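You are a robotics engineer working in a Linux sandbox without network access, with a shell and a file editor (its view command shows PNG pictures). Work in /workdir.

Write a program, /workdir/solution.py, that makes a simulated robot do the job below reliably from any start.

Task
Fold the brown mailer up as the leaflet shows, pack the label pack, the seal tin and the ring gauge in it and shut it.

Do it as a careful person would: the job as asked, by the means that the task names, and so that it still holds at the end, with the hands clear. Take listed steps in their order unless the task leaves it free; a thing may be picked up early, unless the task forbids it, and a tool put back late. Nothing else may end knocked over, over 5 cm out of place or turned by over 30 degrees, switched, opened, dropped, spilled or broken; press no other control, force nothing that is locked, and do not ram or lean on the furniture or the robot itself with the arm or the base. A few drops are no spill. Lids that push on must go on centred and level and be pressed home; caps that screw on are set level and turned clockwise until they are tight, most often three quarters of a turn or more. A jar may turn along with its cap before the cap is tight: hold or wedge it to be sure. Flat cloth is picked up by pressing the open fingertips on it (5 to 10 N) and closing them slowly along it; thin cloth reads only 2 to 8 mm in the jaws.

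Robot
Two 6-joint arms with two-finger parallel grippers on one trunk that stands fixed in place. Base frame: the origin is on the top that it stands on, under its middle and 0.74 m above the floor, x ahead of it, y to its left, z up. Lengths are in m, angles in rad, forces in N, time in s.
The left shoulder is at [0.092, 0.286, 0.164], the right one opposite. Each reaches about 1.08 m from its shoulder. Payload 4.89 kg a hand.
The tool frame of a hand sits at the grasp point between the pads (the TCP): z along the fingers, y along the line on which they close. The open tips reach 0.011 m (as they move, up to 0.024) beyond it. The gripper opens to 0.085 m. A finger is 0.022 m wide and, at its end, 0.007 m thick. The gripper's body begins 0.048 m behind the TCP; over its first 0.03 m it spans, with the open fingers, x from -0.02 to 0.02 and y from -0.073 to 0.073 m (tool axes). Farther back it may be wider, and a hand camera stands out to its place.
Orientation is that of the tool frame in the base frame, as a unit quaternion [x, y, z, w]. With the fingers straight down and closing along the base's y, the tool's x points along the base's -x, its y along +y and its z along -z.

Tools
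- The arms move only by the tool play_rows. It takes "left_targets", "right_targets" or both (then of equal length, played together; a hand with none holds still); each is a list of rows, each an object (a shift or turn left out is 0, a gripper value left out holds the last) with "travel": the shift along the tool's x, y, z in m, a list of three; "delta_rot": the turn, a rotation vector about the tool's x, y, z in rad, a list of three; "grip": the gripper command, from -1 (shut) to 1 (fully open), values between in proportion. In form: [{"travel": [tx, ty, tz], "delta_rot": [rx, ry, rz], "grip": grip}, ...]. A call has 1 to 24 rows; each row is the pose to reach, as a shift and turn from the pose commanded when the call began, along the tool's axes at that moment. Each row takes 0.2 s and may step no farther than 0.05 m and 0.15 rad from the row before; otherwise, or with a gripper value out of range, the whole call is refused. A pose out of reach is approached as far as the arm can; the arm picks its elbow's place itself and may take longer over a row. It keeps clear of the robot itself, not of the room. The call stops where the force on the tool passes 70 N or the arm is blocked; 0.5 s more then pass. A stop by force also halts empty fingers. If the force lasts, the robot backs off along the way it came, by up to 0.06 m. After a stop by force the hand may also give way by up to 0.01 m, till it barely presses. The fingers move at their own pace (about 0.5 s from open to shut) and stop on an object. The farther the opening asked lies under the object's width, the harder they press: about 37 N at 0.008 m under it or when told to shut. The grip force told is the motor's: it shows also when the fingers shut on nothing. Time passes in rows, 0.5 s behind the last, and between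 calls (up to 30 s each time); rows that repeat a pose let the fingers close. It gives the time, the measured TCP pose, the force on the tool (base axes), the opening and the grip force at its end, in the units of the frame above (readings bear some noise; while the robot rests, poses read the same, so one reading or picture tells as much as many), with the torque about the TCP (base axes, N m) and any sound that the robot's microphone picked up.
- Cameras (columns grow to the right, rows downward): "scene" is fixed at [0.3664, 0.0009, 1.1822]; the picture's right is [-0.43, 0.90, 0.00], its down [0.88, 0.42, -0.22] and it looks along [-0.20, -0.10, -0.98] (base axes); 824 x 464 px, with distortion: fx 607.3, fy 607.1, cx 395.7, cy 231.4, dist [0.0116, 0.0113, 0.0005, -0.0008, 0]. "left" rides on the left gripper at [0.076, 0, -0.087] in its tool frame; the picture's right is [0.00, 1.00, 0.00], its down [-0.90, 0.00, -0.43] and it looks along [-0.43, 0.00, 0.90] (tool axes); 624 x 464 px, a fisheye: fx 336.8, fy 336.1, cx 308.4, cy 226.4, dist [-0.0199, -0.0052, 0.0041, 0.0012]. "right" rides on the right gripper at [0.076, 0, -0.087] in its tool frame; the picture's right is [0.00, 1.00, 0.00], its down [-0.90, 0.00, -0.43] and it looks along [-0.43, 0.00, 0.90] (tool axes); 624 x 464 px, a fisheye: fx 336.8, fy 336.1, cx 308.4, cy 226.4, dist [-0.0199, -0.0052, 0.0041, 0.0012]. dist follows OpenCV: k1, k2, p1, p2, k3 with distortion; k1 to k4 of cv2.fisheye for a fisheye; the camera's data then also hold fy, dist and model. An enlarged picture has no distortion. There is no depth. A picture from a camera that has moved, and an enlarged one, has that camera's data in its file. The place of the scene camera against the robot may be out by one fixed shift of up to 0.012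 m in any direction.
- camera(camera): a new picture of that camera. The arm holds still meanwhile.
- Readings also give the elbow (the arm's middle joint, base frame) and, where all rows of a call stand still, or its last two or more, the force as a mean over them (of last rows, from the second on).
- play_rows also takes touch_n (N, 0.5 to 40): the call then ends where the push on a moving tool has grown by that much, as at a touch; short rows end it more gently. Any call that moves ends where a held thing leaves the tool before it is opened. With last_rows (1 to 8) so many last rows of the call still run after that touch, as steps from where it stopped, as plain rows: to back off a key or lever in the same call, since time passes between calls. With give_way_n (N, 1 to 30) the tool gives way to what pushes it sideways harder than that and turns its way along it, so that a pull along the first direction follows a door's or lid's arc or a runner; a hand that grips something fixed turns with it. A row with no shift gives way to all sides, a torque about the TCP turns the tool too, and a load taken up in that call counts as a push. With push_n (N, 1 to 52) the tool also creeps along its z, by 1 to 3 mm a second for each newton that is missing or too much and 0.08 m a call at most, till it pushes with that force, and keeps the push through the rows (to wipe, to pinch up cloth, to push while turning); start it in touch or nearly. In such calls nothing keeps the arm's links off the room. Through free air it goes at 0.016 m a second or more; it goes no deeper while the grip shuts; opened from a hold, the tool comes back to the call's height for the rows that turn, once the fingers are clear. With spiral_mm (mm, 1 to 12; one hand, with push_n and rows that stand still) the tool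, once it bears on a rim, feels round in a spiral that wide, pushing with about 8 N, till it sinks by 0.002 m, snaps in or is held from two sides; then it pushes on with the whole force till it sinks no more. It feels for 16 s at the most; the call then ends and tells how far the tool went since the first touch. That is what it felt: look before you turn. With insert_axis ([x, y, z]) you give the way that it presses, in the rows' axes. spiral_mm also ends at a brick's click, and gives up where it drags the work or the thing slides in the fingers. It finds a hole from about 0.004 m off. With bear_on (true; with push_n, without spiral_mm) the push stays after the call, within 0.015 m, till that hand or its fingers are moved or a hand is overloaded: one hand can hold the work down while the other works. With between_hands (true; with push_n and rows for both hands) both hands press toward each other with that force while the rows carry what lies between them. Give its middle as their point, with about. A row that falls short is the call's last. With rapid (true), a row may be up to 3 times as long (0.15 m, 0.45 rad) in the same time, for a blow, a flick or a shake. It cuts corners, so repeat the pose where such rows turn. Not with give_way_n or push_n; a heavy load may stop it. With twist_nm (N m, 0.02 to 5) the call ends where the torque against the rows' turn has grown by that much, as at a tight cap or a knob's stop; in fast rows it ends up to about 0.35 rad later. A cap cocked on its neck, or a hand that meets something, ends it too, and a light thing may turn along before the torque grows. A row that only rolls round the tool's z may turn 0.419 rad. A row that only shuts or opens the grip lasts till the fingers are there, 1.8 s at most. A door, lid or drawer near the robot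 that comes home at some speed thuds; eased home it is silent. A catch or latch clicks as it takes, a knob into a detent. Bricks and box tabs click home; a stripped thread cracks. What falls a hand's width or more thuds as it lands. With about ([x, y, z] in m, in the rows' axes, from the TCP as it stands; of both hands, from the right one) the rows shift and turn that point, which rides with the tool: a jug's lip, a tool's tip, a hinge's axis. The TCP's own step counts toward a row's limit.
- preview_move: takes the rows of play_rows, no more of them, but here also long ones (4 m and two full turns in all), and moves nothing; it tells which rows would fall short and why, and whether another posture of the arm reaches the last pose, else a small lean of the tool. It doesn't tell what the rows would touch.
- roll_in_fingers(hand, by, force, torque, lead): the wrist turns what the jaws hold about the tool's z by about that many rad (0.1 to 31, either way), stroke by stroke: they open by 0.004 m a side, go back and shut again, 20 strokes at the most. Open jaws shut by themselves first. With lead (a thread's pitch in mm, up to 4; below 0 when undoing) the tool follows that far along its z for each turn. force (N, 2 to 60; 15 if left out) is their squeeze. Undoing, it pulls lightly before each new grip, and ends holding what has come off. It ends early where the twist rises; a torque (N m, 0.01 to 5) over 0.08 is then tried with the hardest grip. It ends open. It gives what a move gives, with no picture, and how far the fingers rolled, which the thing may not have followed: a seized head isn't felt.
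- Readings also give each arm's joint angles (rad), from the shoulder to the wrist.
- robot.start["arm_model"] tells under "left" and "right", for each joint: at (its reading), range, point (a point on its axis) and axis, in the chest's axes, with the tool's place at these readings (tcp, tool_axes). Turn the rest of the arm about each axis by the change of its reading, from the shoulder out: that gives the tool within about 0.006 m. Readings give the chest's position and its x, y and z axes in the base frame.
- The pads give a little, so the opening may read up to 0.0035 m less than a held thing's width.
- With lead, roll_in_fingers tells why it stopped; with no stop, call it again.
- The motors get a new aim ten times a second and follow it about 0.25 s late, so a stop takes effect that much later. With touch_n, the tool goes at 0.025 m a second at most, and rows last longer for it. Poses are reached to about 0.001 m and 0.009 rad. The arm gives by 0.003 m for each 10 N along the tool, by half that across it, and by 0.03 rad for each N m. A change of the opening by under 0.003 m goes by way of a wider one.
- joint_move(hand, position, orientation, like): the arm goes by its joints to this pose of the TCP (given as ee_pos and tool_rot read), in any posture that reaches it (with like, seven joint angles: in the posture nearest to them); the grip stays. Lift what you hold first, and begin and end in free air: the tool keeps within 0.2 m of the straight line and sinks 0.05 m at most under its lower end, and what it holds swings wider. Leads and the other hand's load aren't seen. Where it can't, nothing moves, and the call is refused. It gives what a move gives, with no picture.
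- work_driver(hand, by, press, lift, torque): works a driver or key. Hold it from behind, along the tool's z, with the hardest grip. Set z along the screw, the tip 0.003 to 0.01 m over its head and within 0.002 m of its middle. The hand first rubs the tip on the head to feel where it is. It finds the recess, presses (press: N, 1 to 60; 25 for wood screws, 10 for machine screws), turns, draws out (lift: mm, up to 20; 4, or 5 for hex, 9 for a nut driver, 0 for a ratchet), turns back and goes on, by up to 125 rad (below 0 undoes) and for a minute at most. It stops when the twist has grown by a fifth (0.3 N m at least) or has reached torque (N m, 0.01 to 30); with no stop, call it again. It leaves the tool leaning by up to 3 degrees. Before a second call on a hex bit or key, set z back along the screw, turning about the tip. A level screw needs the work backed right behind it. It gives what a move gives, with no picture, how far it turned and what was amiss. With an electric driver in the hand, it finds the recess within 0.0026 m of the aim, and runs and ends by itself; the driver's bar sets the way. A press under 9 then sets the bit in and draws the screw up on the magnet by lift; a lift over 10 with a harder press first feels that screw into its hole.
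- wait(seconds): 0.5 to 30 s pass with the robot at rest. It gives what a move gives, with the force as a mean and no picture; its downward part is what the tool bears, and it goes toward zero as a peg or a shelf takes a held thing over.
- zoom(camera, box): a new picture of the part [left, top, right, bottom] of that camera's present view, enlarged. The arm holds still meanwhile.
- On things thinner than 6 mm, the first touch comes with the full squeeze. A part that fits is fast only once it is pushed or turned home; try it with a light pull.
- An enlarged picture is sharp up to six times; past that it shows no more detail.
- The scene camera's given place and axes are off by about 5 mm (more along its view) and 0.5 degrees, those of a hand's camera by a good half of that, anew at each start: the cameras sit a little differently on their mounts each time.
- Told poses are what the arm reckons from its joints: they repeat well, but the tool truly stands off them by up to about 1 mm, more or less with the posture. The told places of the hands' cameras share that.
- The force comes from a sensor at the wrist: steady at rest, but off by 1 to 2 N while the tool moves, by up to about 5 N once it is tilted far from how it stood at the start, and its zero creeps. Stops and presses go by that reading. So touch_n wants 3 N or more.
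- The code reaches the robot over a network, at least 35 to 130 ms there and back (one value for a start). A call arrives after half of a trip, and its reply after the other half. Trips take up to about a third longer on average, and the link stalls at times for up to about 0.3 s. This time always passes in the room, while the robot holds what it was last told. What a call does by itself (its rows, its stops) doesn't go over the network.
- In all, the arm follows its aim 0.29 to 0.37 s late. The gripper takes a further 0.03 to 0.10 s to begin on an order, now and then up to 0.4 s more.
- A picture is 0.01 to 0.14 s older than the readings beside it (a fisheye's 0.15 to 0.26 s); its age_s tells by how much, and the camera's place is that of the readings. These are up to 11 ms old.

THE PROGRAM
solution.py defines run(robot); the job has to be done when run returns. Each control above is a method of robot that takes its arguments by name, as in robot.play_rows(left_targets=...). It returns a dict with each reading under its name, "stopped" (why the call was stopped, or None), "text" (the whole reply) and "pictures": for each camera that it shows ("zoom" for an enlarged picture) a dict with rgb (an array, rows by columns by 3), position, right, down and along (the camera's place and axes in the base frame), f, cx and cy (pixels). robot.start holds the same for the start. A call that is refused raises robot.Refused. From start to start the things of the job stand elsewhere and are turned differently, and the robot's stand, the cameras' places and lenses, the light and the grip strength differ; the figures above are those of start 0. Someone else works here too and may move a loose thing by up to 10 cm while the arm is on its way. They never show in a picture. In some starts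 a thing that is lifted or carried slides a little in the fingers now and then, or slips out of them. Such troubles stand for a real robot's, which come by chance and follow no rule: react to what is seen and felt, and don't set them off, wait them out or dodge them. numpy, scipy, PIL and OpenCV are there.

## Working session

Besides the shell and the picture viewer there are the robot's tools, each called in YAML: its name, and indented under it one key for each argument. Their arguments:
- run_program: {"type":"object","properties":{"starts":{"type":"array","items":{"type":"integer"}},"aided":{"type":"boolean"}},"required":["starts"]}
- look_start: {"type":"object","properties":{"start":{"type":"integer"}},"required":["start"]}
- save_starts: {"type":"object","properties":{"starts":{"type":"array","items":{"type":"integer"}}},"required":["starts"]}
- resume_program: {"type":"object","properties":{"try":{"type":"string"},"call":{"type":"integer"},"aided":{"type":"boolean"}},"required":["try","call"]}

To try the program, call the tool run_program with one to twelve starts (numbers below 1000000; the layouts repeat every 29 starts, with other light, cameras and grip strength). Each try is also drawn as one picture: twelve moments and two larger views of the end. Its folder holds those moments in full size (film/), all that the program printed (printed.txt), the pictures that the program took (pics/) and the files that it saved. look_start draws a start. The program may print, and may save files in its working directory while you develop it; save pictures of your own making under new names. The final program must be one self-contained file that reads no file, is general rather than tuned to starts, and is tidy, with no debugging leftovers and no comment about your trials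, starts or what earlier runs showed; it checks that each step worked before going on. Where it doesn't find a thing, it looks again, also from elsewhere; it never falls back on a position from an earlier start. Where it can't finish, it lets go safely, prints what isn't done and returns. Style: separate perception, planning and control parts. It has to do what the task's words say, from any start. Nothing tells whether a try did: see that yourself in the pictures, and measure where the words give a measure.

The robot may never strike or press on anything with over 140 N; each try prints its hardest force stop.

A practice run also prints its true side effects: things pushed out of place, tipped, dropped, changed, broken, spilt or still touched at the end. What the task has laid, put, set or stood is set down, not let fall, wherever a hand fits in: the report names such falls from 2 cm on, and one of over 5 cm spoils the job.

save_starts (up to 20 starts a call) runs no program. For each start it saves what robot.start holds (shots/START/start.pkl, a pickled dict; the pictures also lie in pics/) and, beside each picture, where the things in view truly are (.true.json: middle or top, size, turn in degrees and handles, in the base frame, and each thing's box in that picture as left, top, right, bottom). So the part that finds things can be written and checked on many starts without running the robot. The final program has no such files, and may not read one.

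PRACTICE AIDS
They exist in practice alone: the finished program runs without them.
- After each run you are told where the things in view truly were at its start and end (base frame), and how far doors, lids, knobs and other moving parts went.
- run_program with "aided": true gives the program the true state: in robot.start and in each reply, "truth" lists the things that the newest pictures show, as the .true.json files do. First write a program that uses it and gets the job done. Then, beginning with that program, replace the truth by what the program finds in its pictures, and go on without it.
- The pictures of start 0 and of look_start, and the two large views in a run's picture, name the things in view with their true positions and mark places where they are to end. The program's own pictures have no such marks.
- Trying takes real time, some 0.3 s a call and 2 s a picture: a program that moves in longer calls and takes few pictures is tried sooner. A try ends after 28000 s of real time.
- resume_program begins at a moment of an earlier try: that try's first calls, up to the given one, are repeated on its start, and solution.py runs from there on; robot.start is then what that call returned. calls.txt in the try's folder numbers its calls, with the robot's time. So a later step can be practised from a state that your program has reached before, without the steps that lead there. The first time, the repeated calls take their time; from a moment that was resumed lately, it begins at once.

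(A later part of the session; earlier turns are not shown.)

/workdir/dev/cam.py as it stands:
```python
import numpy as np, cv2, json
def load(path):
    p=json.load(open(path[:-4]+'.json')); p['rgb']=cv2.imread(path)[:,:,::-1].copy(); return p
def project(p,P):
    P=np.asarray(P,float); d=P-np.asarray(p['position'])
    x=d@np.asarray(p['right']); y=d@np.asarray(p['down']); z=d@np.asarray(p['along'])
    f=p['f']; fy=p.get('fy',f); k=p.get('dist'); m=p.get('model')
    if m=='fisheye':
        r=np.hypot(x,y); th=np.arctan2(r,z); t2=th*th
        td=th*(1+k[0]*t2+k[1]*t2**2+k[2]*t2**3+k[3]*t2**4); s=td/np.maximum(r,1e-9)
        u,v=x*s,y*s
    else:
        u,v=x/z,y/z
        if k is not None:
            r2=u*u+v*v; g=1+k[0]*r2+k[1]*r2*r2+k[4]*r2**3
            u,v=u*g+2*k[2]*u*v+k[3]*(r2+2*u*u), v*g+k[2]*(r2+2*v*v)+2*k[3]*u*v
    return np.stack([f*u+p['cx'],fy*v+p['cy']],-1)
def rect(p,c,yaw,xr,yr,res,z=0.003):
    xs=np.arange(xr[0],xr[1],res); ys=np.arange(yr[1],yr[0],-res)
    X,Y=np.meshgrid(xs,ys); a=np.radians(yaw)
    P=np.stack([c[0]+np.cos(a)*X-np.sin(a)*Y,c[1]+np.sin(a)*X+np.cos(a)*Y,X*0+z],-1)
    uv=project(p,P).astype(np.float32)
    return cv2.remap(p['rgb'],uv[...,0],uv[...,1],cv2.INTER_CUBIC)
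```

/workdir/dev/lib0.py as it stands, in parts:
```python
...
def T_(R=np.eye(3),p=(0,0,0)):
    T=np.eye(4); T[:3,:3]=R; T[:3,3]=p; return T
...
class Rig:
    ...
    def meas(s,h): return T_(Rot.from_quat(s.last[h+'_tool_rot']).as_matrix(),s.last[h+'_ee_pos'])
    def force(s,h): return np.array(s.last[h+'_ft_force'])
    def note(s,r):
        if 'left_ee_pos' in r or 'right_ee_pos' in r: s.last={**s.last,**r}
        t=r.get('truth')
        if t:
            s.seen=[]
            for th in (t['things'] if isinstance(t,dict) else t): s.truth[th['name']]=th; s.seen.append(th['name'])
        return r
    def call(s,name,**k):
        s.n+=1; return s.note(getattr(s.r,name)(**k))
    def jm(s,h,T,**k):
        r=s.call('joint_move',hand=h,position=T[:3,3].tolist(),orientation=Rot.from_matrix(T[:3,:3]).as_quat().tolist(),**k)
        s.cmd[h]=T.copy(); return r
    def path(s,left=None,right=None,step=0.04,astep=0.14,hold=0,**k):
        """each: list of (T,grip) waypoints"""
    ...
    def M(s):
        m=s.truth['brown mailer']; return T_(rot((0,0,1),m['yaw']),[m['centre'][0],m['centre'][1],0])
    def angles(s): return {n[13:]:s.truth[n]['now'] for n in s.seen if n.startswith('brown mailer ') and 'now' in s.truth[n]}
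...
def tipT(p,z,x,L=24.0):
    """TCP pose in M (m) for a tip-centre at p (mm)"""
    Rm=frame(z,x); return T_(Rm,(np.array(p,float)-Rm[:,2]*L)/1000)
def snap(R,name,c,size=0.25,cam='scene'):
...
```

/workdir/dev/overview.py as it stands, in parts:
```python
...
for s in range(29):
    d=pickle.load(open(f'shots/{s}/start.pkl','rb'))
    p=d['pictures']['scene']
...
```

run_program:
  starts: [16]
  aided: true

```text
start 16: the program ran to its end; ended at 59 s after 29 calls; force stops 0; side effects: sample mailer is still touched; sample mailer front is still touched; picture: runs/012_start16/film.png
truly, at the start (base frame, m): brown mailer middle [0.331, -0.148, 0.002], turned 81.0 degrees; label pack middle [0.18, -0.611, 0.008], turned -157.0 degrees; brown mailer inside top [0.327, -0.147, 0.003], turned 81.0 degrees; seal tin middle [0.328, 0.189, 0.008], turned 92.0 degrees; ring gauge middle [0.15, 0.08, 0.008], turned 18.0 degrees; brown mailer right front ear middle [0.436, -0.047, 0.002], turned to -0.0 degrees (shut 90.0, open 0.0); brown mailer right outer wall middle [0.35, -0.022, 0.002], turned to -0.0 degrees (shut 90.0, open 0.0); brown mailer front wall middle [0.42, -0.161, 0.002], turned to 0.0 degrees (shut 90.0, open 0.0); brown mailer right wall top middle [0.356, 0.014, 0.002], turned to 0.0 degrees (shut 90.0, open 0.0); brown mailer right inner wall middle [0.361, 0.05, 0.002], turned to 0.0 degrees (shut 90.0, open 0.0); brown mailer left front ear middle [0.402, -0.275, 0.002], turned to -0.0 degrees (shut 90.0, open 0.0); brown mailer left inner wall middle [0.301, -0.345, 0.002], turned to 0.0 degrees (shut 90.0, open 0.0); brown mailer right back ear middle [0.261, -0.021, 0.002], turned to 0.0 degrees (shut 90.0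, open 0.0); brown mailer left wall top middle [0.307, -0.31, 0.002], turned to 0.0 degrees (shut 90.0, open 0.0); brown mailer left outer wall middle [0.312, -0.273, 0.002], turned to -0.0 degrees (shut 90.0, open 0.0); brown mailer back wall middle [0.242, -0.134, 0.002], turned to -0.0 degrees (shut 90.0, open 0.0)
truly, at the end (base frame, m): brown mailer middle [0.33, -0.148, 0.002], turned 81.0 degrees; label pack middle [0.18, -0.611, 0.008], turned -157.0 degrees; brown mailer inside top [0.326, -0.147, 0.003], turned 81.0 degrees; seal tin middle [0.328, 0.189, 0.008], turned 92.0 degrees; ring gauge middle [0.15, 0.08, 0.008], turned 18.0 degrees; brown mailer front wall middle [0.395, -0.159, 0.033], turned to 73.4 degrees (shut 90.0, open 0.0); brown mailer left front ear middle [0.376, -0.272, 0.032], turned to 0.0 degrees (shut 90.0, open 0.0); brown mailer back wall middle [0.241, -0.133, 0.002], turned to -0.0 degrees (shut 90.0, open 0.0); brown mailer right front ear middle [0.414, -0.045, 0.032], turned to 0.0 degrees (shut 90.0, open 0.0); brown mailer right outer wall middle [0.351, -0.023, 0.002], turned to 0.5 degrees (shut 90.0, open 0.0); brown mailer left outer wall middle [0.309, -0.273, 0.002], turned to 0.0 degrees (shut 90.0, open 0.0); brown mailer right back ear middle [0.262, -0.02, 0.002], turned to 0.0 degrees (shut 90.0, open 0.0); brown mailer right wall top middle [0.357, 0.014, 0.002], turned to -0.0 degrees (shut 90.0, open 0.0); brown mailer left back ear middle [0.224, -0.247, 0.002], turned to 0.0 degrees (shut 90.0, open 0.0); brown mailer left wall top middle [0.303, -0.309, 0.002], turned to -0.0 degrees (shut 90.0, open 0.0); brown mailer left inner wall middle [0.297, -0.345, 0.002], turned to -0.0 degrees (shut 90.0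, open 0.0)
truly, parts that move: brown mailer right front ear turns from 90 (shut) to 0 (open) degrees: -0 at the start, -0 to -0 on the way, 0 at the end; brown mailer right outer wall turns from 90 (shut) to 0 (open) degrees: -0 at the start, -0 to 0.6 on the way, 0.5 at the end; brown mailer front wall turns from 90 (shut) to 0 (open) degrees: 0 at the start, 0 to 117.5 on the way, 73.4 at the end; brown mailer right wall top turns from 90 (shut) to 0 (open) degrees: 0 at the start, 0 to 0 on the way, -0 at the end; brown mailer right inner wall turns from 90 (shut) to 0 (open) degrees: 0 at the start, 0 to 0 on the way, -0 at the end; brown mailer left front ear turns from 90 (shut) to 0 (open) degrees: -0 at the start, -0 to -0 on the way, 0 at the end; brown mailer left inner wall turns from 90 (shut) to 0 (open) degrees: 0 at the start, 0 to 0 on the way, -0 at the end; brown mailer right back ear turns from 90 (shut) to 0 (open) degrees: 0 at the start, 0 to 0 on the way, 0 at the end
{} 
touch-130 [-134.5    0.8] [ -1.6 -11.5  -0.2] [ 3.6  5.6 27.7] {'front wall': 0.8, 'right outer wall': 0.6} 
touch-127 [-133.3    0.7] [ -4.8 -16.5  -0.5] [ 3.7  8.3 28.1] {'front wall': 0.8, 'right outer wall': 0.6} 
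arc5 [-132.6    6.5] [ -4.6 -16.1  -0.6] [ 3.6  9.1 28. ] {'front wall': 5.7, 'right outer wall': 0.6} 
arc10 [-131.6   12.4] [ -6.4 -16.5  -0.4] [ 4.1  9.2 28.2] {'front wall': 10.8, 'right outer wall': 0.6} 
arc15 [-130.1   18.2] [ -3.7 -16.6  -0.3] [ 4.2  9.7 27.8] {'front wall': 15.8, 'right outer wall': 0.6} 
arc20 [-128.4   24. ] [ -4.8 -15.9   0.8] [ 4.3  9.4 27.7] {'front wall': 21.2, 'right outer wall': 0.6} 
arc27 [-125.1   31.9] [ -4.6 -14.4   2. ] [ 3.9  9.7 27.9] {'front wall': 28.4, 'right outer wall': 0.6} 
arc35 [-119.6   40.3] [ -6.4 -13.7   4.8] [ 4.4  9.6 27.7] {'front wall': 37.0, 'right outer wall': 0.6} 
arc42 [-114.1   47. ] [ -6.  -11.7   5.4] [ 4.2  9.8 28. ] {'front wall': 44.5, 'right outer wall': 0.6} 
rel30 [-149.6   43.3] [ -6.  -11.7   5.4] [ 4.7  9.4 28. ] {'front wall': 17.7, 'right outer wall': 0.6} 
under [-116.9    8.1] [ -6.  -11.7   5.4] [ 4.2  9.8 28.1] {'front wall': 25.0, 'right outer wall': 0.6} 
push45 [-104.1   31.6] [-0.9 -2.8 -2.8] [ 3.9  9.5 27.9] {'front wall': 46.6, 'right outer wall': 0.6} 
back [-116.5    8.8] [-0.9 -2.8 -2.8] [ 3.5  9.4 28.1] {'front wall': 25.5, 'right outer wall': 0.6} 
push60 [-93.5  40.7] [-2.1 -3.  -2.8] [ 3.3  9.  28. ] {'front wall': 58.6, 'right outer wall': 0.6} 
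back [-116.5    8.3] [-2.1 -3.  -2.8] [ 3.3  8.9 28.1] {'front wall': 27.1, 'right outer wall': 0.6} 
push75 [-81.8  46.1] [-1.1 -3.9 -3.1] [ 3.4  8.8 28.2] {'front wall': 72.2, 'right outer wall': 0.6} 
back [-111.8   20.8] [-1.1 -3.9 -3.1] [ 3.   8.6 27.7] {'front wall': 36.1, 'right outer wall': 0.5} 
push90 [-68.3  48.6] [ 0.5 -4.6 -0.3] [ 2.8  8.9 27.7] {'front wall': 87.1, 'right outer wall': 0.5} 
back [-103.4   32.2] [ 0.5 -4.6 -0.3] [ 3.   8.7 27.4] {'front wall': 47.5, 'right outer wall': 0.5} 
push105 [-55.1  47.6] [-0.5 -4.9 -0.7] [ 2.9  8.6 27.6] {'front wall': 101.8, 'right outer wall': 0.5} 
back [-92.8  40.8] [-0.5 -4.9 -0.7] [ 2.7  8.6 27.6] {'front wall': 59.4, 'right outer wall': 0.5} 
push120 [-41.9  42.6] [-1.1 -4.4  0.3] [ 2.6  8.  27.6] {'front wall': 117.5, 'right outer wall': 0.5} 
back [-80.6  46. ] [-1.1 -4.4  0.3] [ 2.5  8.3 27.5] {'front wall': 73.4, 'right outer wall': 0.5} 
wait [-80.7  46.1] [-0.9 -1.5 -0.2] [ 2.3  7.4 27.1] {'front wall': 73.4, 'right outer wall': 0.5}
```

```bash
cd /workdir
cat > dev/e4.py <<'E'
def run(robot):
    R=Rig(robot); M=R.M(); Mi=np.linalg.inv(M); R.grip={'left':-1,'right':-1}
    def log(t):
        T=Mi@R.meas('right')
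        print(t,np.round(T[1:3,3]*1000+24*T[1:3,2],1),np.round(M[:3,:3].T@R.force('right'),1),R.angles().get('front wall'),R.last['time'])
    X=-45; x=(0,-1,0)
    def pose(yy,zz,tilt):
        zt=np.array([0,np.sin(np.radians(tilt)),-np.cos(np.radians(tilt))]); n=np.array([0,-zt[2],zt[1]])
        return M@tipT(np.array([X,yy,zz])-11*n,zt,x)
    def push(a,r=55):
        t=np.clip(172-a,0,30); a=np.radians(a); return pose(-56.5-r*np.cos(a)-1.5*np.sin(a),1.5+r*np.sin(a)-1.5*np.cos(a),t)
    zl,xl=(-0.25,-0.8,-1),(0,-1,0)
    R.path(left=[M@tipT((0,-35,40),zl,xl),M@tipT((0,35,40),zl,xl)],right=[push(55),push(40)]); log('rest')
    R.jm('left',M@tipT((0,35,45),zl,xl)); R.jm('right',push(38))
    R.path(left=[M@tipT((0,35,15),zl,xl),M@tipT((0,35,-1),zl,xl)]); log('hold')
    lo=40
    for top,w in((140,0),(160,0),(176,0),(176,10)):
        R.path(right=[push(b) for b in np.arange(lo,top,20)]+[push(top)],hold=1)
        if w: R.call('wait',seconds=w)
        log('push%d'%top); lo=60
        R.path(right=[push(b) for b in np.arange(top,lo,-20)[1:]]+[push(lo)]); log('back')
    R.call('wait',seconds=10); log('wait')
    # reverse bend
    z=(0,0,-1); P=lambda y,h: M@tipT((X,y,h),z,x)
    R.path(right=[P(-100,90),P(-20,90),P(-20,55)])
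    for y in(-70,-90,-105):
        R.path(right=[P(y+12,50 if y>-100 else 40)]); log('rev'); R.path(right=[P(-20,55)]); log('rest')
E
dev/b dev/lib0.py dev/e4.py
```

```text
(no output)
```

resume_program:
  try: "runs/012_start16"
  call: 29
  aided: true

```text
start 16: the program ran to its end; ended at 113 s after 21 calls; force stops 0; side effects: sample mailer is still touched; picture: runs/013_start16/film.png
truly, at the start (base frame, m): brown mailer middle [0.331, -0.148, 0.002], turned 81.0 degrees; label pack middle [0.18, -0.611, 0.008], turned -157.0 degrees; brown mailer inside top [0.327, -0.147, 0.003], turned 81.0 degrees; seal tin middle [0.328, 0.189, 0.008], turned 92.0 degrees; ring gauge middle [0.15, 0.08, 0.008], turned 18.0 degrees; brown mailer right front ear middle [0.436, -0.047, 0.002], turned to -0.0 degrees (shut 90.0, open 0.0); brown mailer right outer wall middle [0.35, -0.022, 0.002], turned to -0.0 degrees (shut 90.0, open 0.0); brown mailer front wall middle [0.42, -0.161, 0.002], turned to 0.0 degrees (shut 90.0, open 0.0); brown mailer right wall top middle [0.356, 0.014, 0.002], turned to 0.0 degrees (shut 90.0, open 0.0); brown mailer right inner wall middle [0.361, 0.05, 0.002], turned to 0.0 degrees (shut 90.0, open 0.0); brown mailer left front ear middle [0.402, -0.275, 0.002], turned to -0.0 degrees (shut 90.0, open 0.0); brown mailer left inner wall middle [0.301, -0.345, 0.002], turned to 0.0 degrees (shut 90.0, open 0.0); brown mailer right back ear middle [0.261, -0.021, 0.002], turned to 0.0 degrees (shut 90.0, open 0.0); brown mailer left wall top middle [0.307, -0.31, 0.002], turned to 0.0 degrees (shut 90.0, open 0.0); brown mailer left outer wall middle [0.312, -0.273, 0.002], turned to -0.0 degrees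 (shut 90.0, open 0.0); brown mailer back wall middle [0.242, -0.134, 0.002], turned to -0.0 degrees (shut 90.0, open 0.0)
truly, at the end (base frame, m): brown mailer middle [0.333, -0.149, 0.002], turned 80.0 degrees; label pack middle [0.18, -0.611, 0.008], turned -157.0 degrees; brown mailer inside top [0.33, -0.148, 0.003], turned 80.0 degrees; seal tin middle [0.328, 0.189, 0.008], turned 92.0 degrees; ring gauge middle [0.15, 0.08, 0.008], turned 18.0 degrees; brown mailer back wall middle [0.245, -0.134, 0.002], turned to 0.0 degrees (shut 90.0, open 0.0); brown mailer front wall middle [0.399, -0.161, 0.033], turned to 71.7 degrees (shut 90.0, open 0.0); brown mailer left front ear middle [0.386, -0.274, 0.03], turned to -16.8 degrees (shut 90.0, open 0.0); brown mailer left outer wall middle [0.312, -0.274, 0.002], turned to 0.6 degrees (shut 90.0, open 0.0); brown mailer right back ear middle [0.266, -0.021, 0.002], turned to 0.1 degrees (shut 90.0, open 0.0); brown mailer left back ear middle [0.226, -0.247, 0.002], turned to 0.1 degrees (shut 90.0, open 0.0); brown mailer lid middle [0.158, -0.119, 0.002], turned to -0.0 degrees (shut 90.0, open 0.0); brown mailer right outer wall middle [0.355, -0.024, 0.002], turned to 0.6 degrees (shut 90.0, open 0.0); brown mailer left wall top middle [0.305, -0.311, 0.002], turned to -0.0 degrees (shut 90.0, open 0.0); brown mailer right front ear middle [0.425, -0.049, 0.03], turned to -16.8 degrees (shut 90.0, open 0.0); brown mailer right lid wing middle [0.176, -0.013, 0.002], turned to 0.0 degrees (shut 90.0, open 0.0)
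truly, parts that move: brown mailer right front ear turns from 90 (shut) to 0 (open) degrees: -0 at the start, -78.9 to -0 on the way, -16.8 at the end; brown mailer right outer wall turns from 90 (shut) to 0 (open) degrees: -0 at the start, -0 to 0.9 on the way, 0.6 at the end; brown mailer front wall turns from 90 (shut) to 0 (open) degrees: 0 at the start, 0 to 162 on the way, 71.7 at the end; brown mailer right wall top turns from 90 (shut) to 0 (open) degrees: 0 at the start, -0.1 to 0 on the way, -0.1 at the end; brown mailer right inner wall turns from 90 (shut) to 0 (open) degrees: 0 at the start, 0 to 0 on the way, -0 at the end; brown mailer left front ear turns from 90 (shut) to 0 (open) degrees: -0 at the start, -78.9 to -0 on the way, -16.8 at the end; brown mailer left inner wall turns from 90 (shut) to 0 (open) degrees: 0 at the start, 0 to 0 on the way, -0 at the end; brown mailer right back ear turns from 90 (shut) to 0 (open) degrees: 0 at the start, 0 to 0.1 on the way, 0.1 at the end
rest [-108.8   29.6] [-0.7 -0.7  0. ] 59.0 60.6
hold [-109.8   28.6] [-1.1 -1.   0.1] 59.0 63.9
push140 [-26.6  34.1] [-1.7 -7.8  2. ] 137.6 66.0
back [-95.   42.6] [-1.3 -1.  -0.1] 69.8 67.6
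push160 [-21.5  26.6] [ -1.3 -13.6  14.1] 150.6 70.2
back [-95.1  43.4] [-1.1 -0.4 -0.3] 79.6 72.4
push176 [-17.9  18.6] [ -4.  -12.3  28.9] 161.9 75.4
back [-94.6  43.2] [-0.3 -0.7  0. ] 87.8 77.8
push176 [-17.2  18.7] [ -2.  -12.5  22.7] 161.9 91.4
back [-94.6  43. ] [-1.3 -1.1  0. ] 97.0 93.8
wait [-94.4  43.1] [-1.1 -1.   0. ] 96.9 104.5
rev [-56.2  52. ] [-1.8  8.3  6.2] 74.2 107.6
rest [-20.3  54.6] [-0.9  0.1 -0.2] 83.1 108.6
rev [-77.8  49.3] [-0.9  2.2 -0.4] 53.7 109.8
rest [-19.9  55.2] [-0.9 -0.2 -0.7] 78.4 111.0
rev [-93.1  39.9] [0.1 1.5 0.4] 39.4 112.2
rest [-19.7  55.1] [-0.4 -0.1 -0.8] 71.7 113.4
```

```bash
cd /workdir
cat > dev/e5.py <<'E'
def run(robot):
    R=Rig(robot); M=R.M(); Mi=np.linalg.inv(M)
    def log(t):
        m=R.truth['brown mailer']
        print(t,np.round(M[:3,:3].T@R.force('left'),1),np.round(M[:3,:3].T@R.force('right'),1),{k:v for k,v in R.angles().items() if abs(v)>0.7},m['centre'],m['yaw'],m['tilt'] or '')
    zl,xl=(0.7,0.3,-1),(1,0,0)
    z,x=(0,0,-1),(0.34,0.94,0); X=122
    R.jm('right',M@tipT((-20,0,100),zl,xl))
    R.jm('left',M@tipT((X+8,240,100),z,x))
    R.path(right=[(M@tipT((0,0,18),zl,xl),-1)],left=[(M@tipT((X+8,240,3),z,x),-1)],hold=2)
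    R.path(right=[M@tipT((0,0,-1),zl,xl)],left=[M@tipT((X+8,240,-1),z,x)],hold=1); log('hold')
    R.path(left=[M@tipT((X+2,212+11-4,-1),z,x)],hold=1); log('edge')
    for a in (3,6,10,15,20,25,30,35,40):
        r=212-4-56.5; b=np.radians(a)
        R.path(left=[M@tipT((X+2,56.5+11+r*np.cos(b),-1+(r+4)*np.sin(b)),z,x)],step=0.01); log('arc%d'%a)
    snap(R,'a',M[:3,3]+M[:3,1]*.1,0.4)
E
dev/b dev/lib0.py dev/e5.py
```

```text
(no output)
```

run_program:
  starts: [27]
  aided: true

```text
start 27: the program ran to its end; ended at 20 s after 15 calls; force stops 0; side effects: none; picture: runs/014_start27/film.png
truly, at the start (base frame, m): brown mailer middle [0.238, -0.062, 0.002], turned 64.0 degrees; label pack middle [0.257, -0.312, 0.008], turned 154.0 degrees; brown mailer inside top [0.235, -0.06, 0.003], turned 64.0 degrees; seal tin middle [0.176, 0.236, 0.008], turned 81.0 degrees; ring gauge middle [0.026, 0.187, 0.008], turned 172.0 degrees; brown mailer right inner wall middle [0.327, 0.118, 0.002], turned to 0.0 degrees (shut 90.0, open 0.0); brown mailer right wall top middle [0.311, 0.085, 0.002], turned to 0.0 degrees (shut 90.0, open 0.0); brown mailer right front ear middle [0.368, 0.002, 0.002], turned to -0.0 degrees (shut 90.0, open 0.0); brown mailer right outer wall middle [0.294, 0.052, 0.002], turned to -0.0 degrees (shut 90.0, open 0.0); brown mailer right back ear middle [0.209, 0.081, 0.002], turned to 0.0 degrees (shut 90.0, open 0.0); brown mailer front wall middle [0.319, -0.101, 0.002], turned to 0.0 degrees (shut 90.0, open 0.0)
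truly, at the end (base frame, m): brown mailer middle [0.238, -0.062, 0.002], turned 64.0 degrees; label pack middle [0.257, -0.312, 0.008], turned 154.0 degrees; brown mailer inside top [0.235, -0.06, 0.003], turned 64.0 degrees; seal tin middle [0.176, 0.236, 0.008], turned 81.0 degrees; ring gauge middle [0.026, 0.187, 0.008], turned 172.0 degrees; brown mailer front wall middle [0.319, -0.101, 0.002], turned to 0.0 degrees (shut 90.0, open 0.0); brown mailer left outer wall middle [0.182, -0.176, 0.002], turned to -0.0 degrees (shut 90.0, open 0.0); brown mailer back wall middle [0.157, -0.022, 0.002], turned to -0.0 degrees (shut 90.0, open 0.0); brown mailer left front ear middle [0.267, -0.204, 0.002], turned to -0.0 degrees (shut 90.0, open 0.0); brown mailer left back ear middle [0.108, -0.126, 0.002], turned to 0.0 degrees (shut 90.0, open 0.0); brown mailer left wall top middle [0.166, -0.209, 0.002], turned to 0.0 degrees (shut 90.0, open 0.0); brown mailer right outer wall middle [0.294, 0.052, 0.002], turned to -0.0 degrees (shut 90.0, open 0.0); brown mailer right lid wing middle [0.125, 0.113, 0.002], turned to 0.0 degrees (shut 90.0, open 0.0); brown mailer right front ear middle [0.368, 0.002, 0.002], turned to -0.0 degrees (shut 90.0, open 0.0); brown mailer left inner wall middle [0.15, -0.241, 0.002], turned to 0.0 degrees (shut 90.0, open 0.0); brown mailer right back ear middle [0.209, 0.081, 0.002], turned to 0.0 degrees (shut 90.0, open 0.0)
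truly, parts that move: brown mailer right inner wall turns from 90 (shut) to 0 (open) degrees: 0 at the start, 0 to 0 on the way, 0 at the end; brown mailer right wall top turns from 90 (shut) to 0 (open) degrees: 0 at the start, 0 to 0 on the way, 0 at the end; brown mailer right front ear turns from 90 (shut) to 0 (open) degrees: -0 at the start, -0 to -0 on the way, -0 at the end; brown mailer right outer wall turns from 90 (shut) to 0 (open) degrees: -0 at the start, -0 to -0 on the way, -0 at the end; brown mailer right back ear turns from 90 (shut) to 0 (open) degrees: 0 at the start, 0 to 0 on the way, 0 at the end; brown mailer front wall turns from 90 (shut) to 0 (open) degrees: 0 at the start, 0 to 0 on the way, 0 at the end; brown mailer left outer wall turns from 90 (shut) to 0 (open) degrees: -0 at the start, -0 to -0 on the way, -0 at the end; brown mailer back wall turns from 90 (shut) to 0 (open) degrees: -0 at the start, -0 to -0 on the way, -0 at the end
hold [-0.4 -0.5  0.3] [ 0.5  0.7 -0.1] {} [0.238, -0.062, 0.002] 64.0 
edge [ 0.2  0.3 -0.4] [ 0.8  0.6 -0.2] {} [0.238, -0.062, 0.002] 64.0 
arc3 [-0.4  0.1  0.2] [ 0.4  0.4 -0.2] {} [0.238, -0.062, 0.002] 64.0 
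arc6 [-0.2 -0.2  0. ] [ 0.6  0.8 -0.3] {} [0.238, -0.062, 0.002] 64.0 
arc10 [ 0.4  0.8 -0.5] [0.4 0.6 0. ] {} [0.238, -0.062, 0.002] 64.0 
arc15 [-0.1  0.3 -0.1] [0.3 0.7 0. ] {} [0.238, -0.062, 0.002] 64.0 
arc20 [ 0.  -0.1 -0.4] [0.4 0.5 0. ] {} [0.238, -0.062, 0.002] 64.0 
arc25 [-0.   0.1 -0.3] [ 0.5  0.5 -0.5] {} [0.238, -0.062, 0.002] 64.0 
arc30 [-0.1  0.4 -0.3] [ 0.7  0.4 -0.6] {} [0.238, -0.062, 0.002] 64.0 
arc35 [ 0.3 -0.2  0.3] [ 0.5  0.5 -0.7] {} [0.238, -0.062, 0.002] 64.0 
arc40 [ 0.1  0.6 -0.2] [ 0.4  0.3 -0.6] {} [0.238, -0.062, 0.002] 64.0
```

```bash
cd /workdir; d=$(ls -d runs/* | tail -1); cp $d/pics/*zoom.png view/a.png
```

```text
(no output)
```

View /workdir/view/a.png

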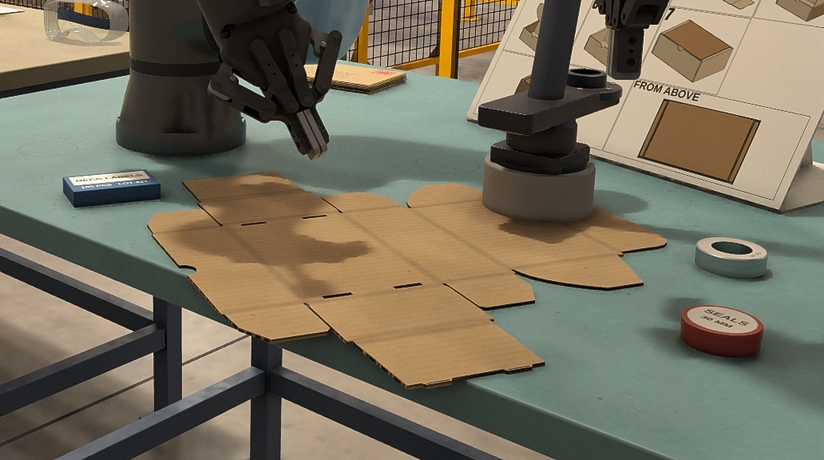

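```bash
cd /workdir; python3 - <<'E'
s=open('dev/lib0.py').read()
s=s.replace("""        s.n+=1; return s.note(getattr(s.r,name)(**k))""","""        s.n+=1; r=s.note(getattr(s.r,name)(**k))
        x=[l for l in r['text'].split('\\n') if not l.startswith(('left_','right_','time','chest','taken','left joints allow','right joints allow','pictures'))]
        if x and name not in('zoom','camera'): print('  #',s.n,name,' | '.join(x)[:400])
        return r""")
open('dev/lib0.py','w').write(s)
s=open('dev/e5.py').read()
s=s[:s.index("    R.path(right=[M@tipT((0,0,-1)")]+"""    print(R.last['text'])
    for h,T in(('left',M@tipT((X+8,240,3),z,x)),):
        D=np.linalg.inv(R.meas(h))@T
        R.call('preview_move',**{h+'_targets':[{'travel':D[:3,3].tolist(),'delta_rot':Rot.from_matrix(D[:3,:3]).as_rotvec().tolist()}]})
"""
open('dev/e6.py','w').write(s)
E
dev/b dev/lib0.py dev/e6.py
```

```text
(no output)
```

run_program:
  starts: [27]
  aided: true

```text
start 27: the program ran to its end; ended at 7 s after 4 calls; force stops 0; side effects: none; picture: runs/015_start27/film.png
truly, at the start (base frame, m): brown mailer middle [0.238, -0.062, 0.002], turned 64.0 degrees; label pack middle [0.257, -0.312, 0.008], turned 154.0 degrees; brown mailer inside top [0.235, -0.06, 0.003], turned 64.0 degrees; seal tin middle [0.176, 0.236, 0.008], turned 81.0 degrees; ring gauge middle [0.026, 0.187, 0.008], turned 172.0 degrees; brown mailer right inner wall middle [0.327, 0.118, 0.002], turned to 0.0 degrees (shut 90.0, open 0.0); brown mailer right wall top middle [0.311, 0.085, 0.002], turned to 0.0 degrees (shut 90.0, open 0.0); brown mailer right front ear middle [0.368, 0.002, 0.002], turned to -0.0 degrees (shut 90.0, open 0.0); brown mailer right outer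 wall middle [0.294, 0.052, 0.002], turned to -0.0 degrees (shut 90.0, open 0.0); brown mailer right back ear middle [0.209, 0.081, 0.002], turned to 0.0 degrees (shut 90.0, open 0.0); brown mailer front wall middle [0.319, -0.101, 0.002], turned to 0.0 degrees (shut 90.0, open 0.0)
truly, at the end (base frame, m): brown mailer middle [0.238, -0.062, 0.002], turned 64.0 degrees; label pack middle [0.257, -0.312, 0.008], turned 154.0 degrees; brown mailer inside top [0.235, -0.06, 0.003], turned 64.0 degrees; seal tin middle [0.176, 0.236, 0.008], turned 81.0 degrees; ring gauge middle [0.026, 0.187, 0.008], turned 172.0 degrees; brown mailer right lid wing middle [0.125, 0.113, 0.002], turned to 0.0 degrees (shut 90.0, open 0.0); brown mailer front wall middle [0.319, -0.101, 0.002], turned to 0.0 degrees (shut 90.0, open 0.0); brown mailer left outer wall middle [0.182, -0.176, 0.002], turned to -0.0 degrees (shut 90.0, open 0.0); brown mailer back wall middle [0.157, -0.022, 0.002], turned to -0.0 degrees (shut 90.0, open 0.0); brown mailer left front ear middle [0.267, -0.204, 0.002], turned to -0.0 degrees (shut 90.0, open 0.0); brown mailer tuck flap middle [0.002, 0.055, 0.002], turned to -0.0 degrees (shut 90.0, open 0.0); brown mailer left back ear middle [0.108, -0.126, 0.002], turned to 0.0 degrees (shut 90.0, open 0.0); brown mailer left wall top middle [0.166, -0.209, 0.002], turned to 0.0 degrees (shut 90.0, open 0.0); brown mailer lid middle [0.078, 0.017, 0.002], turned to -0.0 degrees (shut 90.0, open 0.0); brown mailer right back ear middle [0.209, 0.081, 0.002], turned to 0.0 degrees (shut 90.0, open 0.0); brown mailer right outer wall middle [0.294, 0.052, 0.002], turned to -0.0 degrees (shut 90.0, open 0.0)
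truly, parts that move: brown mailer right inner wall turns from 90 (shut) to 0 (open) degrees: 0 at the start, 0 to 0 on the way, 0 at the end; brown mailer right wall top turns from 90 (shut) to 0 (open) degrees: 0 at the start, 0 to 0 on the way, 0 at the end; brown mailer right front ear turns from 90 (shut) to 0 (open) degrees: -0 at the start, -0 to -0 on the way, -0 at the end; brown mailer right outer wall turns from 90 (shut) to 0 (open) degrees: -0 at the start, -0 to -0 on the way, -0 at the end; brown mailer right back ear turns from 90 (shut) to 0 (open) degrees: 0 at the start, 0 to 0 on the way, 0 at the end; brown mailer front wall turns from 90 (shut) to 0 (open) degrees: 0 at the start, 0 to 0 on the way, 0 at the end; brown mailer left outer wall turns from 90 (shut) to 0 (open) degrees: -0 at the start, -0 to -0 on the way, -0 at the end; brown mailer back wall turns from 90 (shut) to 0 (open) degrees: -0 at the start, -0 to -0 on the way, -0 at the end
  # 3 play_rows right hand out of reach, approached as far as the arm can: row 1 (row 1: the arm would meet the robot's body; short by 0.01 m and 0.0 rad)
time: 7.1
left_ee_pos: [0.0791, 0.1598, 0.0922]
left_tool_rot: [0.389, 0.921, 0.0, 0.0]
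left_ft_force: [-0.3, 0.0, 0.3]
left_torque: [-0.01, -0.06, 0.01]
left_grip_width: 0.0571
left_finger_force: 0.2
left_joint angles: [0.958, -0.532, 0.0, 2.627, 2.094, 1.571, 0.159]
left_elbow: [-0.0699, 0.5922, 0.5301]
right_ee_pos: [0.2298, -0.0903, 0.1011]
right_tool_rot: [0.824, 0.467, 0.17, -0.271]
right_ft_force: [-0.3, 0.8, -0.3]
right_torque: [-0.06, -0.08, -0.03]
right_grip_width: 0.0571
right_finger_force: 0.0
right_joint angles: [0.264, -0.382, 0.0, 2.777, 2.625, 0.955, 2.449]
right_elbow: [-0.0951, -0.455, 0.5579]
right hand out of reach, approached as far as the arm can: row 1 (row 1: the arm would meet the robot's body; short by 0.01 m and 0.0 rad)
left joints allow a turn about the tool's z of: [3.142, -2.793]
right joints allow a turn about the tool's z of: [0.524, -5.411]
chest position: [-0.0, -0.0, 0.1639]
chest axes: [[1.0, 0.0, 0.0], [0.0, 1.0, 0.0], [0.0, 0.0, 1.0]]
  # 4 preview_move every row is in reach
```

```bash
cd /workdir; cat > dev/maps.py <<'E'
import sys,pickle; sys.path.insert(0,'dev')
from cam import *
ims=[]
for s in range(29):
    d=pickle.load(open(f'shots/{s}/start.pkl','rb')); p=d['pictures']['scene']
    im=rect(p,[0,0],90,(-0.7,0.7),(-0.6,0.3),0.0044,0)[:,:,::-1].copy()
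    px=lambda x,y:(int((y+0.7)/0.0044),int((x+0.3)/0.0044))
    for x in(0,.2,.3,.4,.5): cv2.line(im,px(x,-.7),px(x,-.6),(0,255,255),1); cv2.line(im,px(x,-.015),px(x,.015),(0,255,255),1)
    for c,r in(((0,0),.05),((.06,.42),.075),((.06,-.42),.075)): cv2.circle(im,px(*c),int(r/.0044),(0,0,255),1)
    cv2.putText(im,str(s),(3,16),0,.6,(0,0,255),2); ims.append(im)
ims.append(ims[0]*0)
cv2.imwrite('view/a.png',np.vstack([np.hstack(ims[i:i+5]) for i in range(0,30,5)]))
E
python3 dev/maps.py
```

```text
(no output)
```

View /workdir/view/a.png

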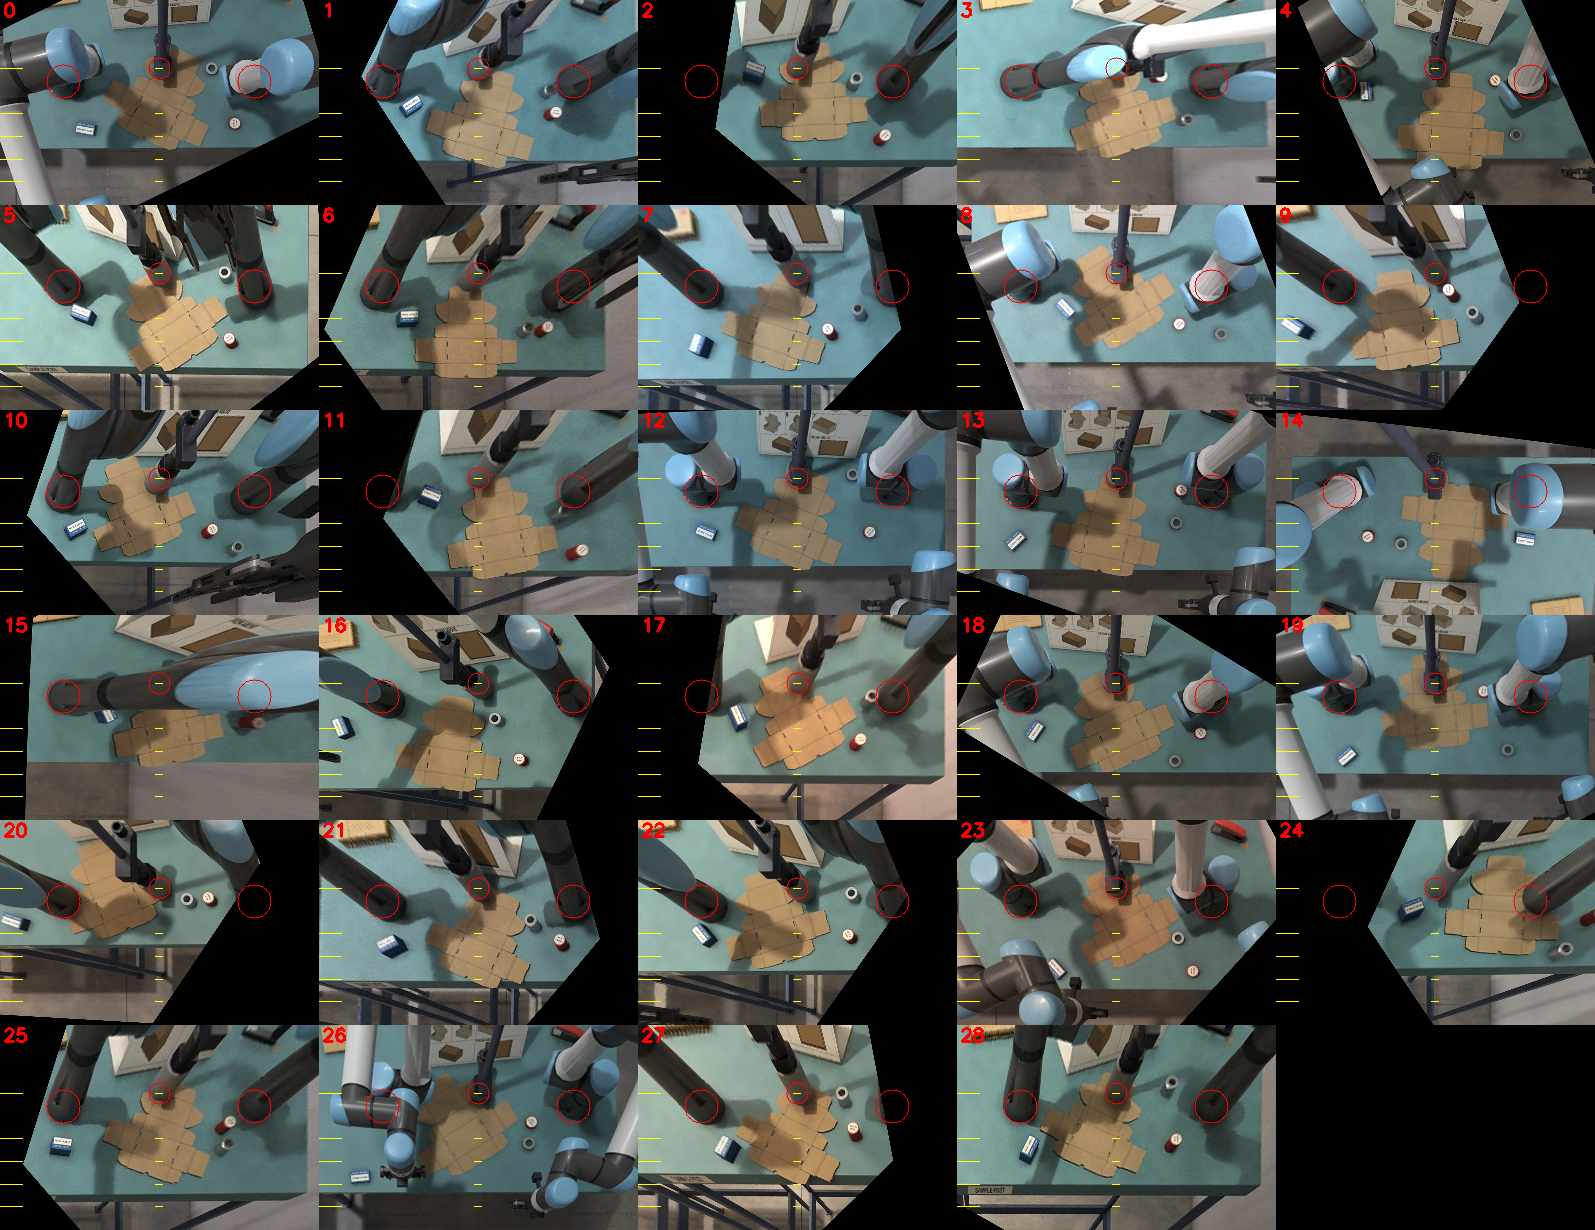

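```bash
cd /workdir
cat > dev/kin.py <<'E'
BASE=np.array([0.06,0.42,0.164]); MIR=np.array([1,-1,1.])
LO=np.array([-2.967,-1.658,0.035,-1.152,-2.967,-3.054]); HI=np.array([2.967,1.955,2.862,4.765,2.967,3.054])
UP=np.array([0,0,1.])
def q6(r,h): q=list(r[h+'_joint angles']); return np.array(q[:2]+q[3:])
def chain(h,q):
    q=np.atleast_2d(q); c=lambda a:np.cos(a)[:,None]; s=lambda a:np.sin(a)[:,None]
    u=c(q[:,0])*[1,0,0]-s(q[:,0])*[0,1,0]; w=np.cross(UP,u)
    d1=s(q[:,1])*u+c(q[:,1])*UP; d2=s(q[:,1]+q[:,2])*u+c(q[:,1]+q[:,2])*UP
    ph=q[:,1]+q[:,2]-q[:,3]; a=c(ph)*u-s(ph)*UP
    z=-c(q[:,4])*w-s(q[:,4])*np.cross(a,w); x=-c(q[:,5])*a+s(q[:,5])*np.cross(z,a)
    sh=BASE-0.138*w; el=BASE+0.425*d1-0.007*w; w1=el+0.392*d2; w2=w1-0.127*w; w3=w2+0.1*a; tcp=w3+0.242*z
    o=dict(base=BASE+0*w,w=w,d1=d1,d2=d2,a=a,z=z,x=x,sh=sh,el=el,w1=w1,w2=w2,w3=w3,tcp=tcp)
    if h=='right': o={k:v*MIR for k,v in o.items()}
    o['y']=np.cross(o['z'],o['x']); return o
def fk(h,q):
    o=chain(h,q); return T_(np.column_stack([o['x'][0],o['y'][0],o['z'][0]]),o['tcp'][0])
def ik(h,T,sho=1,flip=1):
    T=np.asarray(T).reshape(-1,4,4); m=MIR if h=='right' else 1
    x,z,p=T[:,:3,0]*m,T[:,:3,2]*m,T[:,:3,3]*m
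    d=p-0.242*z-BASE; r=np.hypot(d[:,0],d[:,1]); ok=r>0.1345
    off=np.arcsin(np.clip(0.134/r,-1,1)); q0=-np.arctan2(d[:,1],d[:,0])-(off if sho>0 else np.pi-off)
    q0=(q0+np.pi)%(2*np.pi)-np.pi
    u=np.stack([np.cos(q0),-np.sin(q0),0*q0],1); w=np.cross(UP,u)
    q5=flip*np.arccos(np.clip(-(z*w).sum(1),-1,1)); a=np.cross(z,w)/np.sin(q5)[:,None]
    ph=np.arctan2(-a[:,2],(a*u).sum(1)); e=d-0.1*a; eu,ez=(e*u).sum(1),e[:,2]
    ce=(eu**2+ez**2-0.425**2-0.392**2)/(2*0.425*0.392); ok&=abs(ce)<1
    q3=np.arccos(np.clip(ce,-1,1)); q1=np.arctan2(eu,ez)-np.arctan2(0.392*np.sin(q3),0.425+0.392*np.cos(q3))
    q1=(q1+np.pi)%(2*np.pi)-np.pi
    q4=(q1+q3-ph+1.335)%(2*np.pi)-1.335
    q7=np.arctan2((x*np.cross(z,a)).sum(1),-(x*a).sum(1))
    q=np.stack([q0,q1,q3,q4,q5,q7],1)
    return q,np.where(ok,np.minimum(q-LO,HI-q).min(1),-1)
CAPN=['shoulder','upj','upper','elbow','fore','wr1','wr2','wr3','body','link','finger','cam','box']
def capsules(h,q,width=0.0):
    o=chain(h,q); w,z,x,y,t=o['w'],o['z'],o['x'],o['y'],o['tcp']
    C=[(o['base']-0.1*UP,o['base']+0.02*UP,.06),(o['sh']-0.02*w,o['sh']+0.1*w,.06),(o['sh'],o['sh']+0.4*o['d1'],.05),
       (o['el']-0.14*w,o['el']-0.02*w,.055),(o['el']+0.01*o['d2'],o['w1'],.038),(o['w1']+0.02*w,o['w1']-0.12*w,.04),
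       (o['w2']-0.01*o['a'],o['w2']+0.11*o['a'],.04),(o['w3']-0.02*z,o['w3']+0.08*z,.04),(t-0.15*z,t-0.1*z,.04),
       (t-0.065*z-0.045*y,t-0.065*z+0.045*y,.02),(t-0.04*z,t+0.012*z,.013),(t-0.1*z+0.076*x,t-0.115*z+0.04*x,.018),(t-0.098*z-0.04*x,t-0.11*z-0.04*x,.02)]
    return np.stack([c[0] for c in C],1),np.stack([c[1] for c in C],1),np.array([c[2] for c in C])
def segdist(a,b,c,d):
    u,v,w=b-a,d-c,a-c; dot=lambda p,q:(p*q).sum(-1)
    A,B,C,D,E=dot(u,u)+1e-12,dot(u,v),dot(v,v)+1e-12,dot(u,w),dot(v,w)
    s=np.clip((B*E-C*D)/np.maximum(A*C-B*B,1e-12),0,1); t=np.clip((B*s+E)/C,0,1); s=np.clip((B*t-D)/A,0,1)
    return np.linalg.norm(w+s[...,None]*u-t[...,None]*v,axis=-1)
def gaps(P,Q):
    return segdist(P[0][:,:,None],P[1][:,:,None],Q[0][:,None],Q[1][:,None])-P[2][:,None]-Q[2][None]
E
cat > dev/t.py <<'E'
exec(open('/workdir/dev/lib0.py').read()); exec(open('/workdir/dev/kin.py').read())
E
python3 - <<'E'
exec(open('dev/t.py').read())
import pickle
for s in (0,1,9):
    d=pickle.load(open(f'shots/{s}/start.pkl','rb'))
    for h in H:
        q=q6(d,h); T=fk(h,q); print(T[:3,3]-d[h+'_ee_pos'],(ik(h,T)[0]-q).round(4))
q=np.array([0.264,-0.382,2.777,2.625,0.955,2.449]); T=fk('right',q); print(T[:3,3],Rot.from_matrix(T[:3,:3]).as_quat(),ik('right',T))
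C=capsules('right',q); g=gaps(C,C)[0]
for i in range(13):
    for j in range(i+3,13):
        if g[i,j]<0.04 and i<5: print(CAPN[i],CAPN[j],g[i,j])
# mast triangulation aid
import sys; sys.path.insert(0,'dev')
from cam import *
p=pickle.load(open('shots/3/start.pkl','rb'))['pictures']['scene']; p2=pickle.load(open('shots/15/start.pkl','rb'))['pictures']['scene'];p3=pickle.load(open('shots/1/start.pkl','rb'))['pictures']['scene'];p4=pickle.load(open('shots/9/start.pkl','rb'))['pictures']['scene']
ims=[]
for pp,xr,zr,res in((p,(-.4,.3),(1.3,0),.002),(p3,(-.15,.12),(.4,-.02),.00065),(p4,(-.15,.12),(.4,-.02),.00065)):
    X,Z=np.meshgrid(np.arange(*xr,res),np.arange(*zr,-res)); uv=project(pp,np.stack([X,0*X,Z],-1)).astype(np.float32)
    im=cv2.remap(pp['rgb'],uv[...,0],uv[...,1],cv2.INTER_CUBIC)[:,:,::-1].copy(); st=.1 if res>.001 else .05
    for x in np.arange(-.4,.4,st): cv2.line(im,(int((x-xr[0])/res),0),(int((x-xr[0])/res),999),(0,0,255) if abs(x)<.01 else (0,255,0))
    for z in np.arange(0,1.3,st): cv2.line(im,(0,int((zr[0]-z)/res)),(999,int((zr[0]-z)/res)),(0,255,0))
    ims.append(im[:645])
cv2.imwrite('view/a.png',np.hstack(ims))
E
```

```text
[ 0.0004 -0.0001  0.0002] [[0. 0. 0. 0. 0. 0.]]
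[ 0.0001 -0.0004 -0.0001] [[ 0. -0.  0.  0.  0. -0.]]
[-0.0002  0.0003  0.0007] [[0. 0. 0. 0. 0. 0.]]
[-0.0001 -0.0003 -0.0004] [[-0. -0.  0.  0.  0. -0.]]
[ 0.0002 -0.0002  0.0002] [[0. 0. 0. 0. 0. 0.]]
[-0.0004 -0.0006 -0.0002] [[0. 0. 0. 0. 0. 0.]]
[ 0.2301 -0.0904  0.1011] [ 0.8244  0.4666  0.1709 -0.2709] (array([[ 0.264, -0.382,  2.777,  2.625,  0.955,  2.449]]), array([0.085]))
shoulder wr1 0.03829359185725049
upper wr2 0.03995182476154304
```

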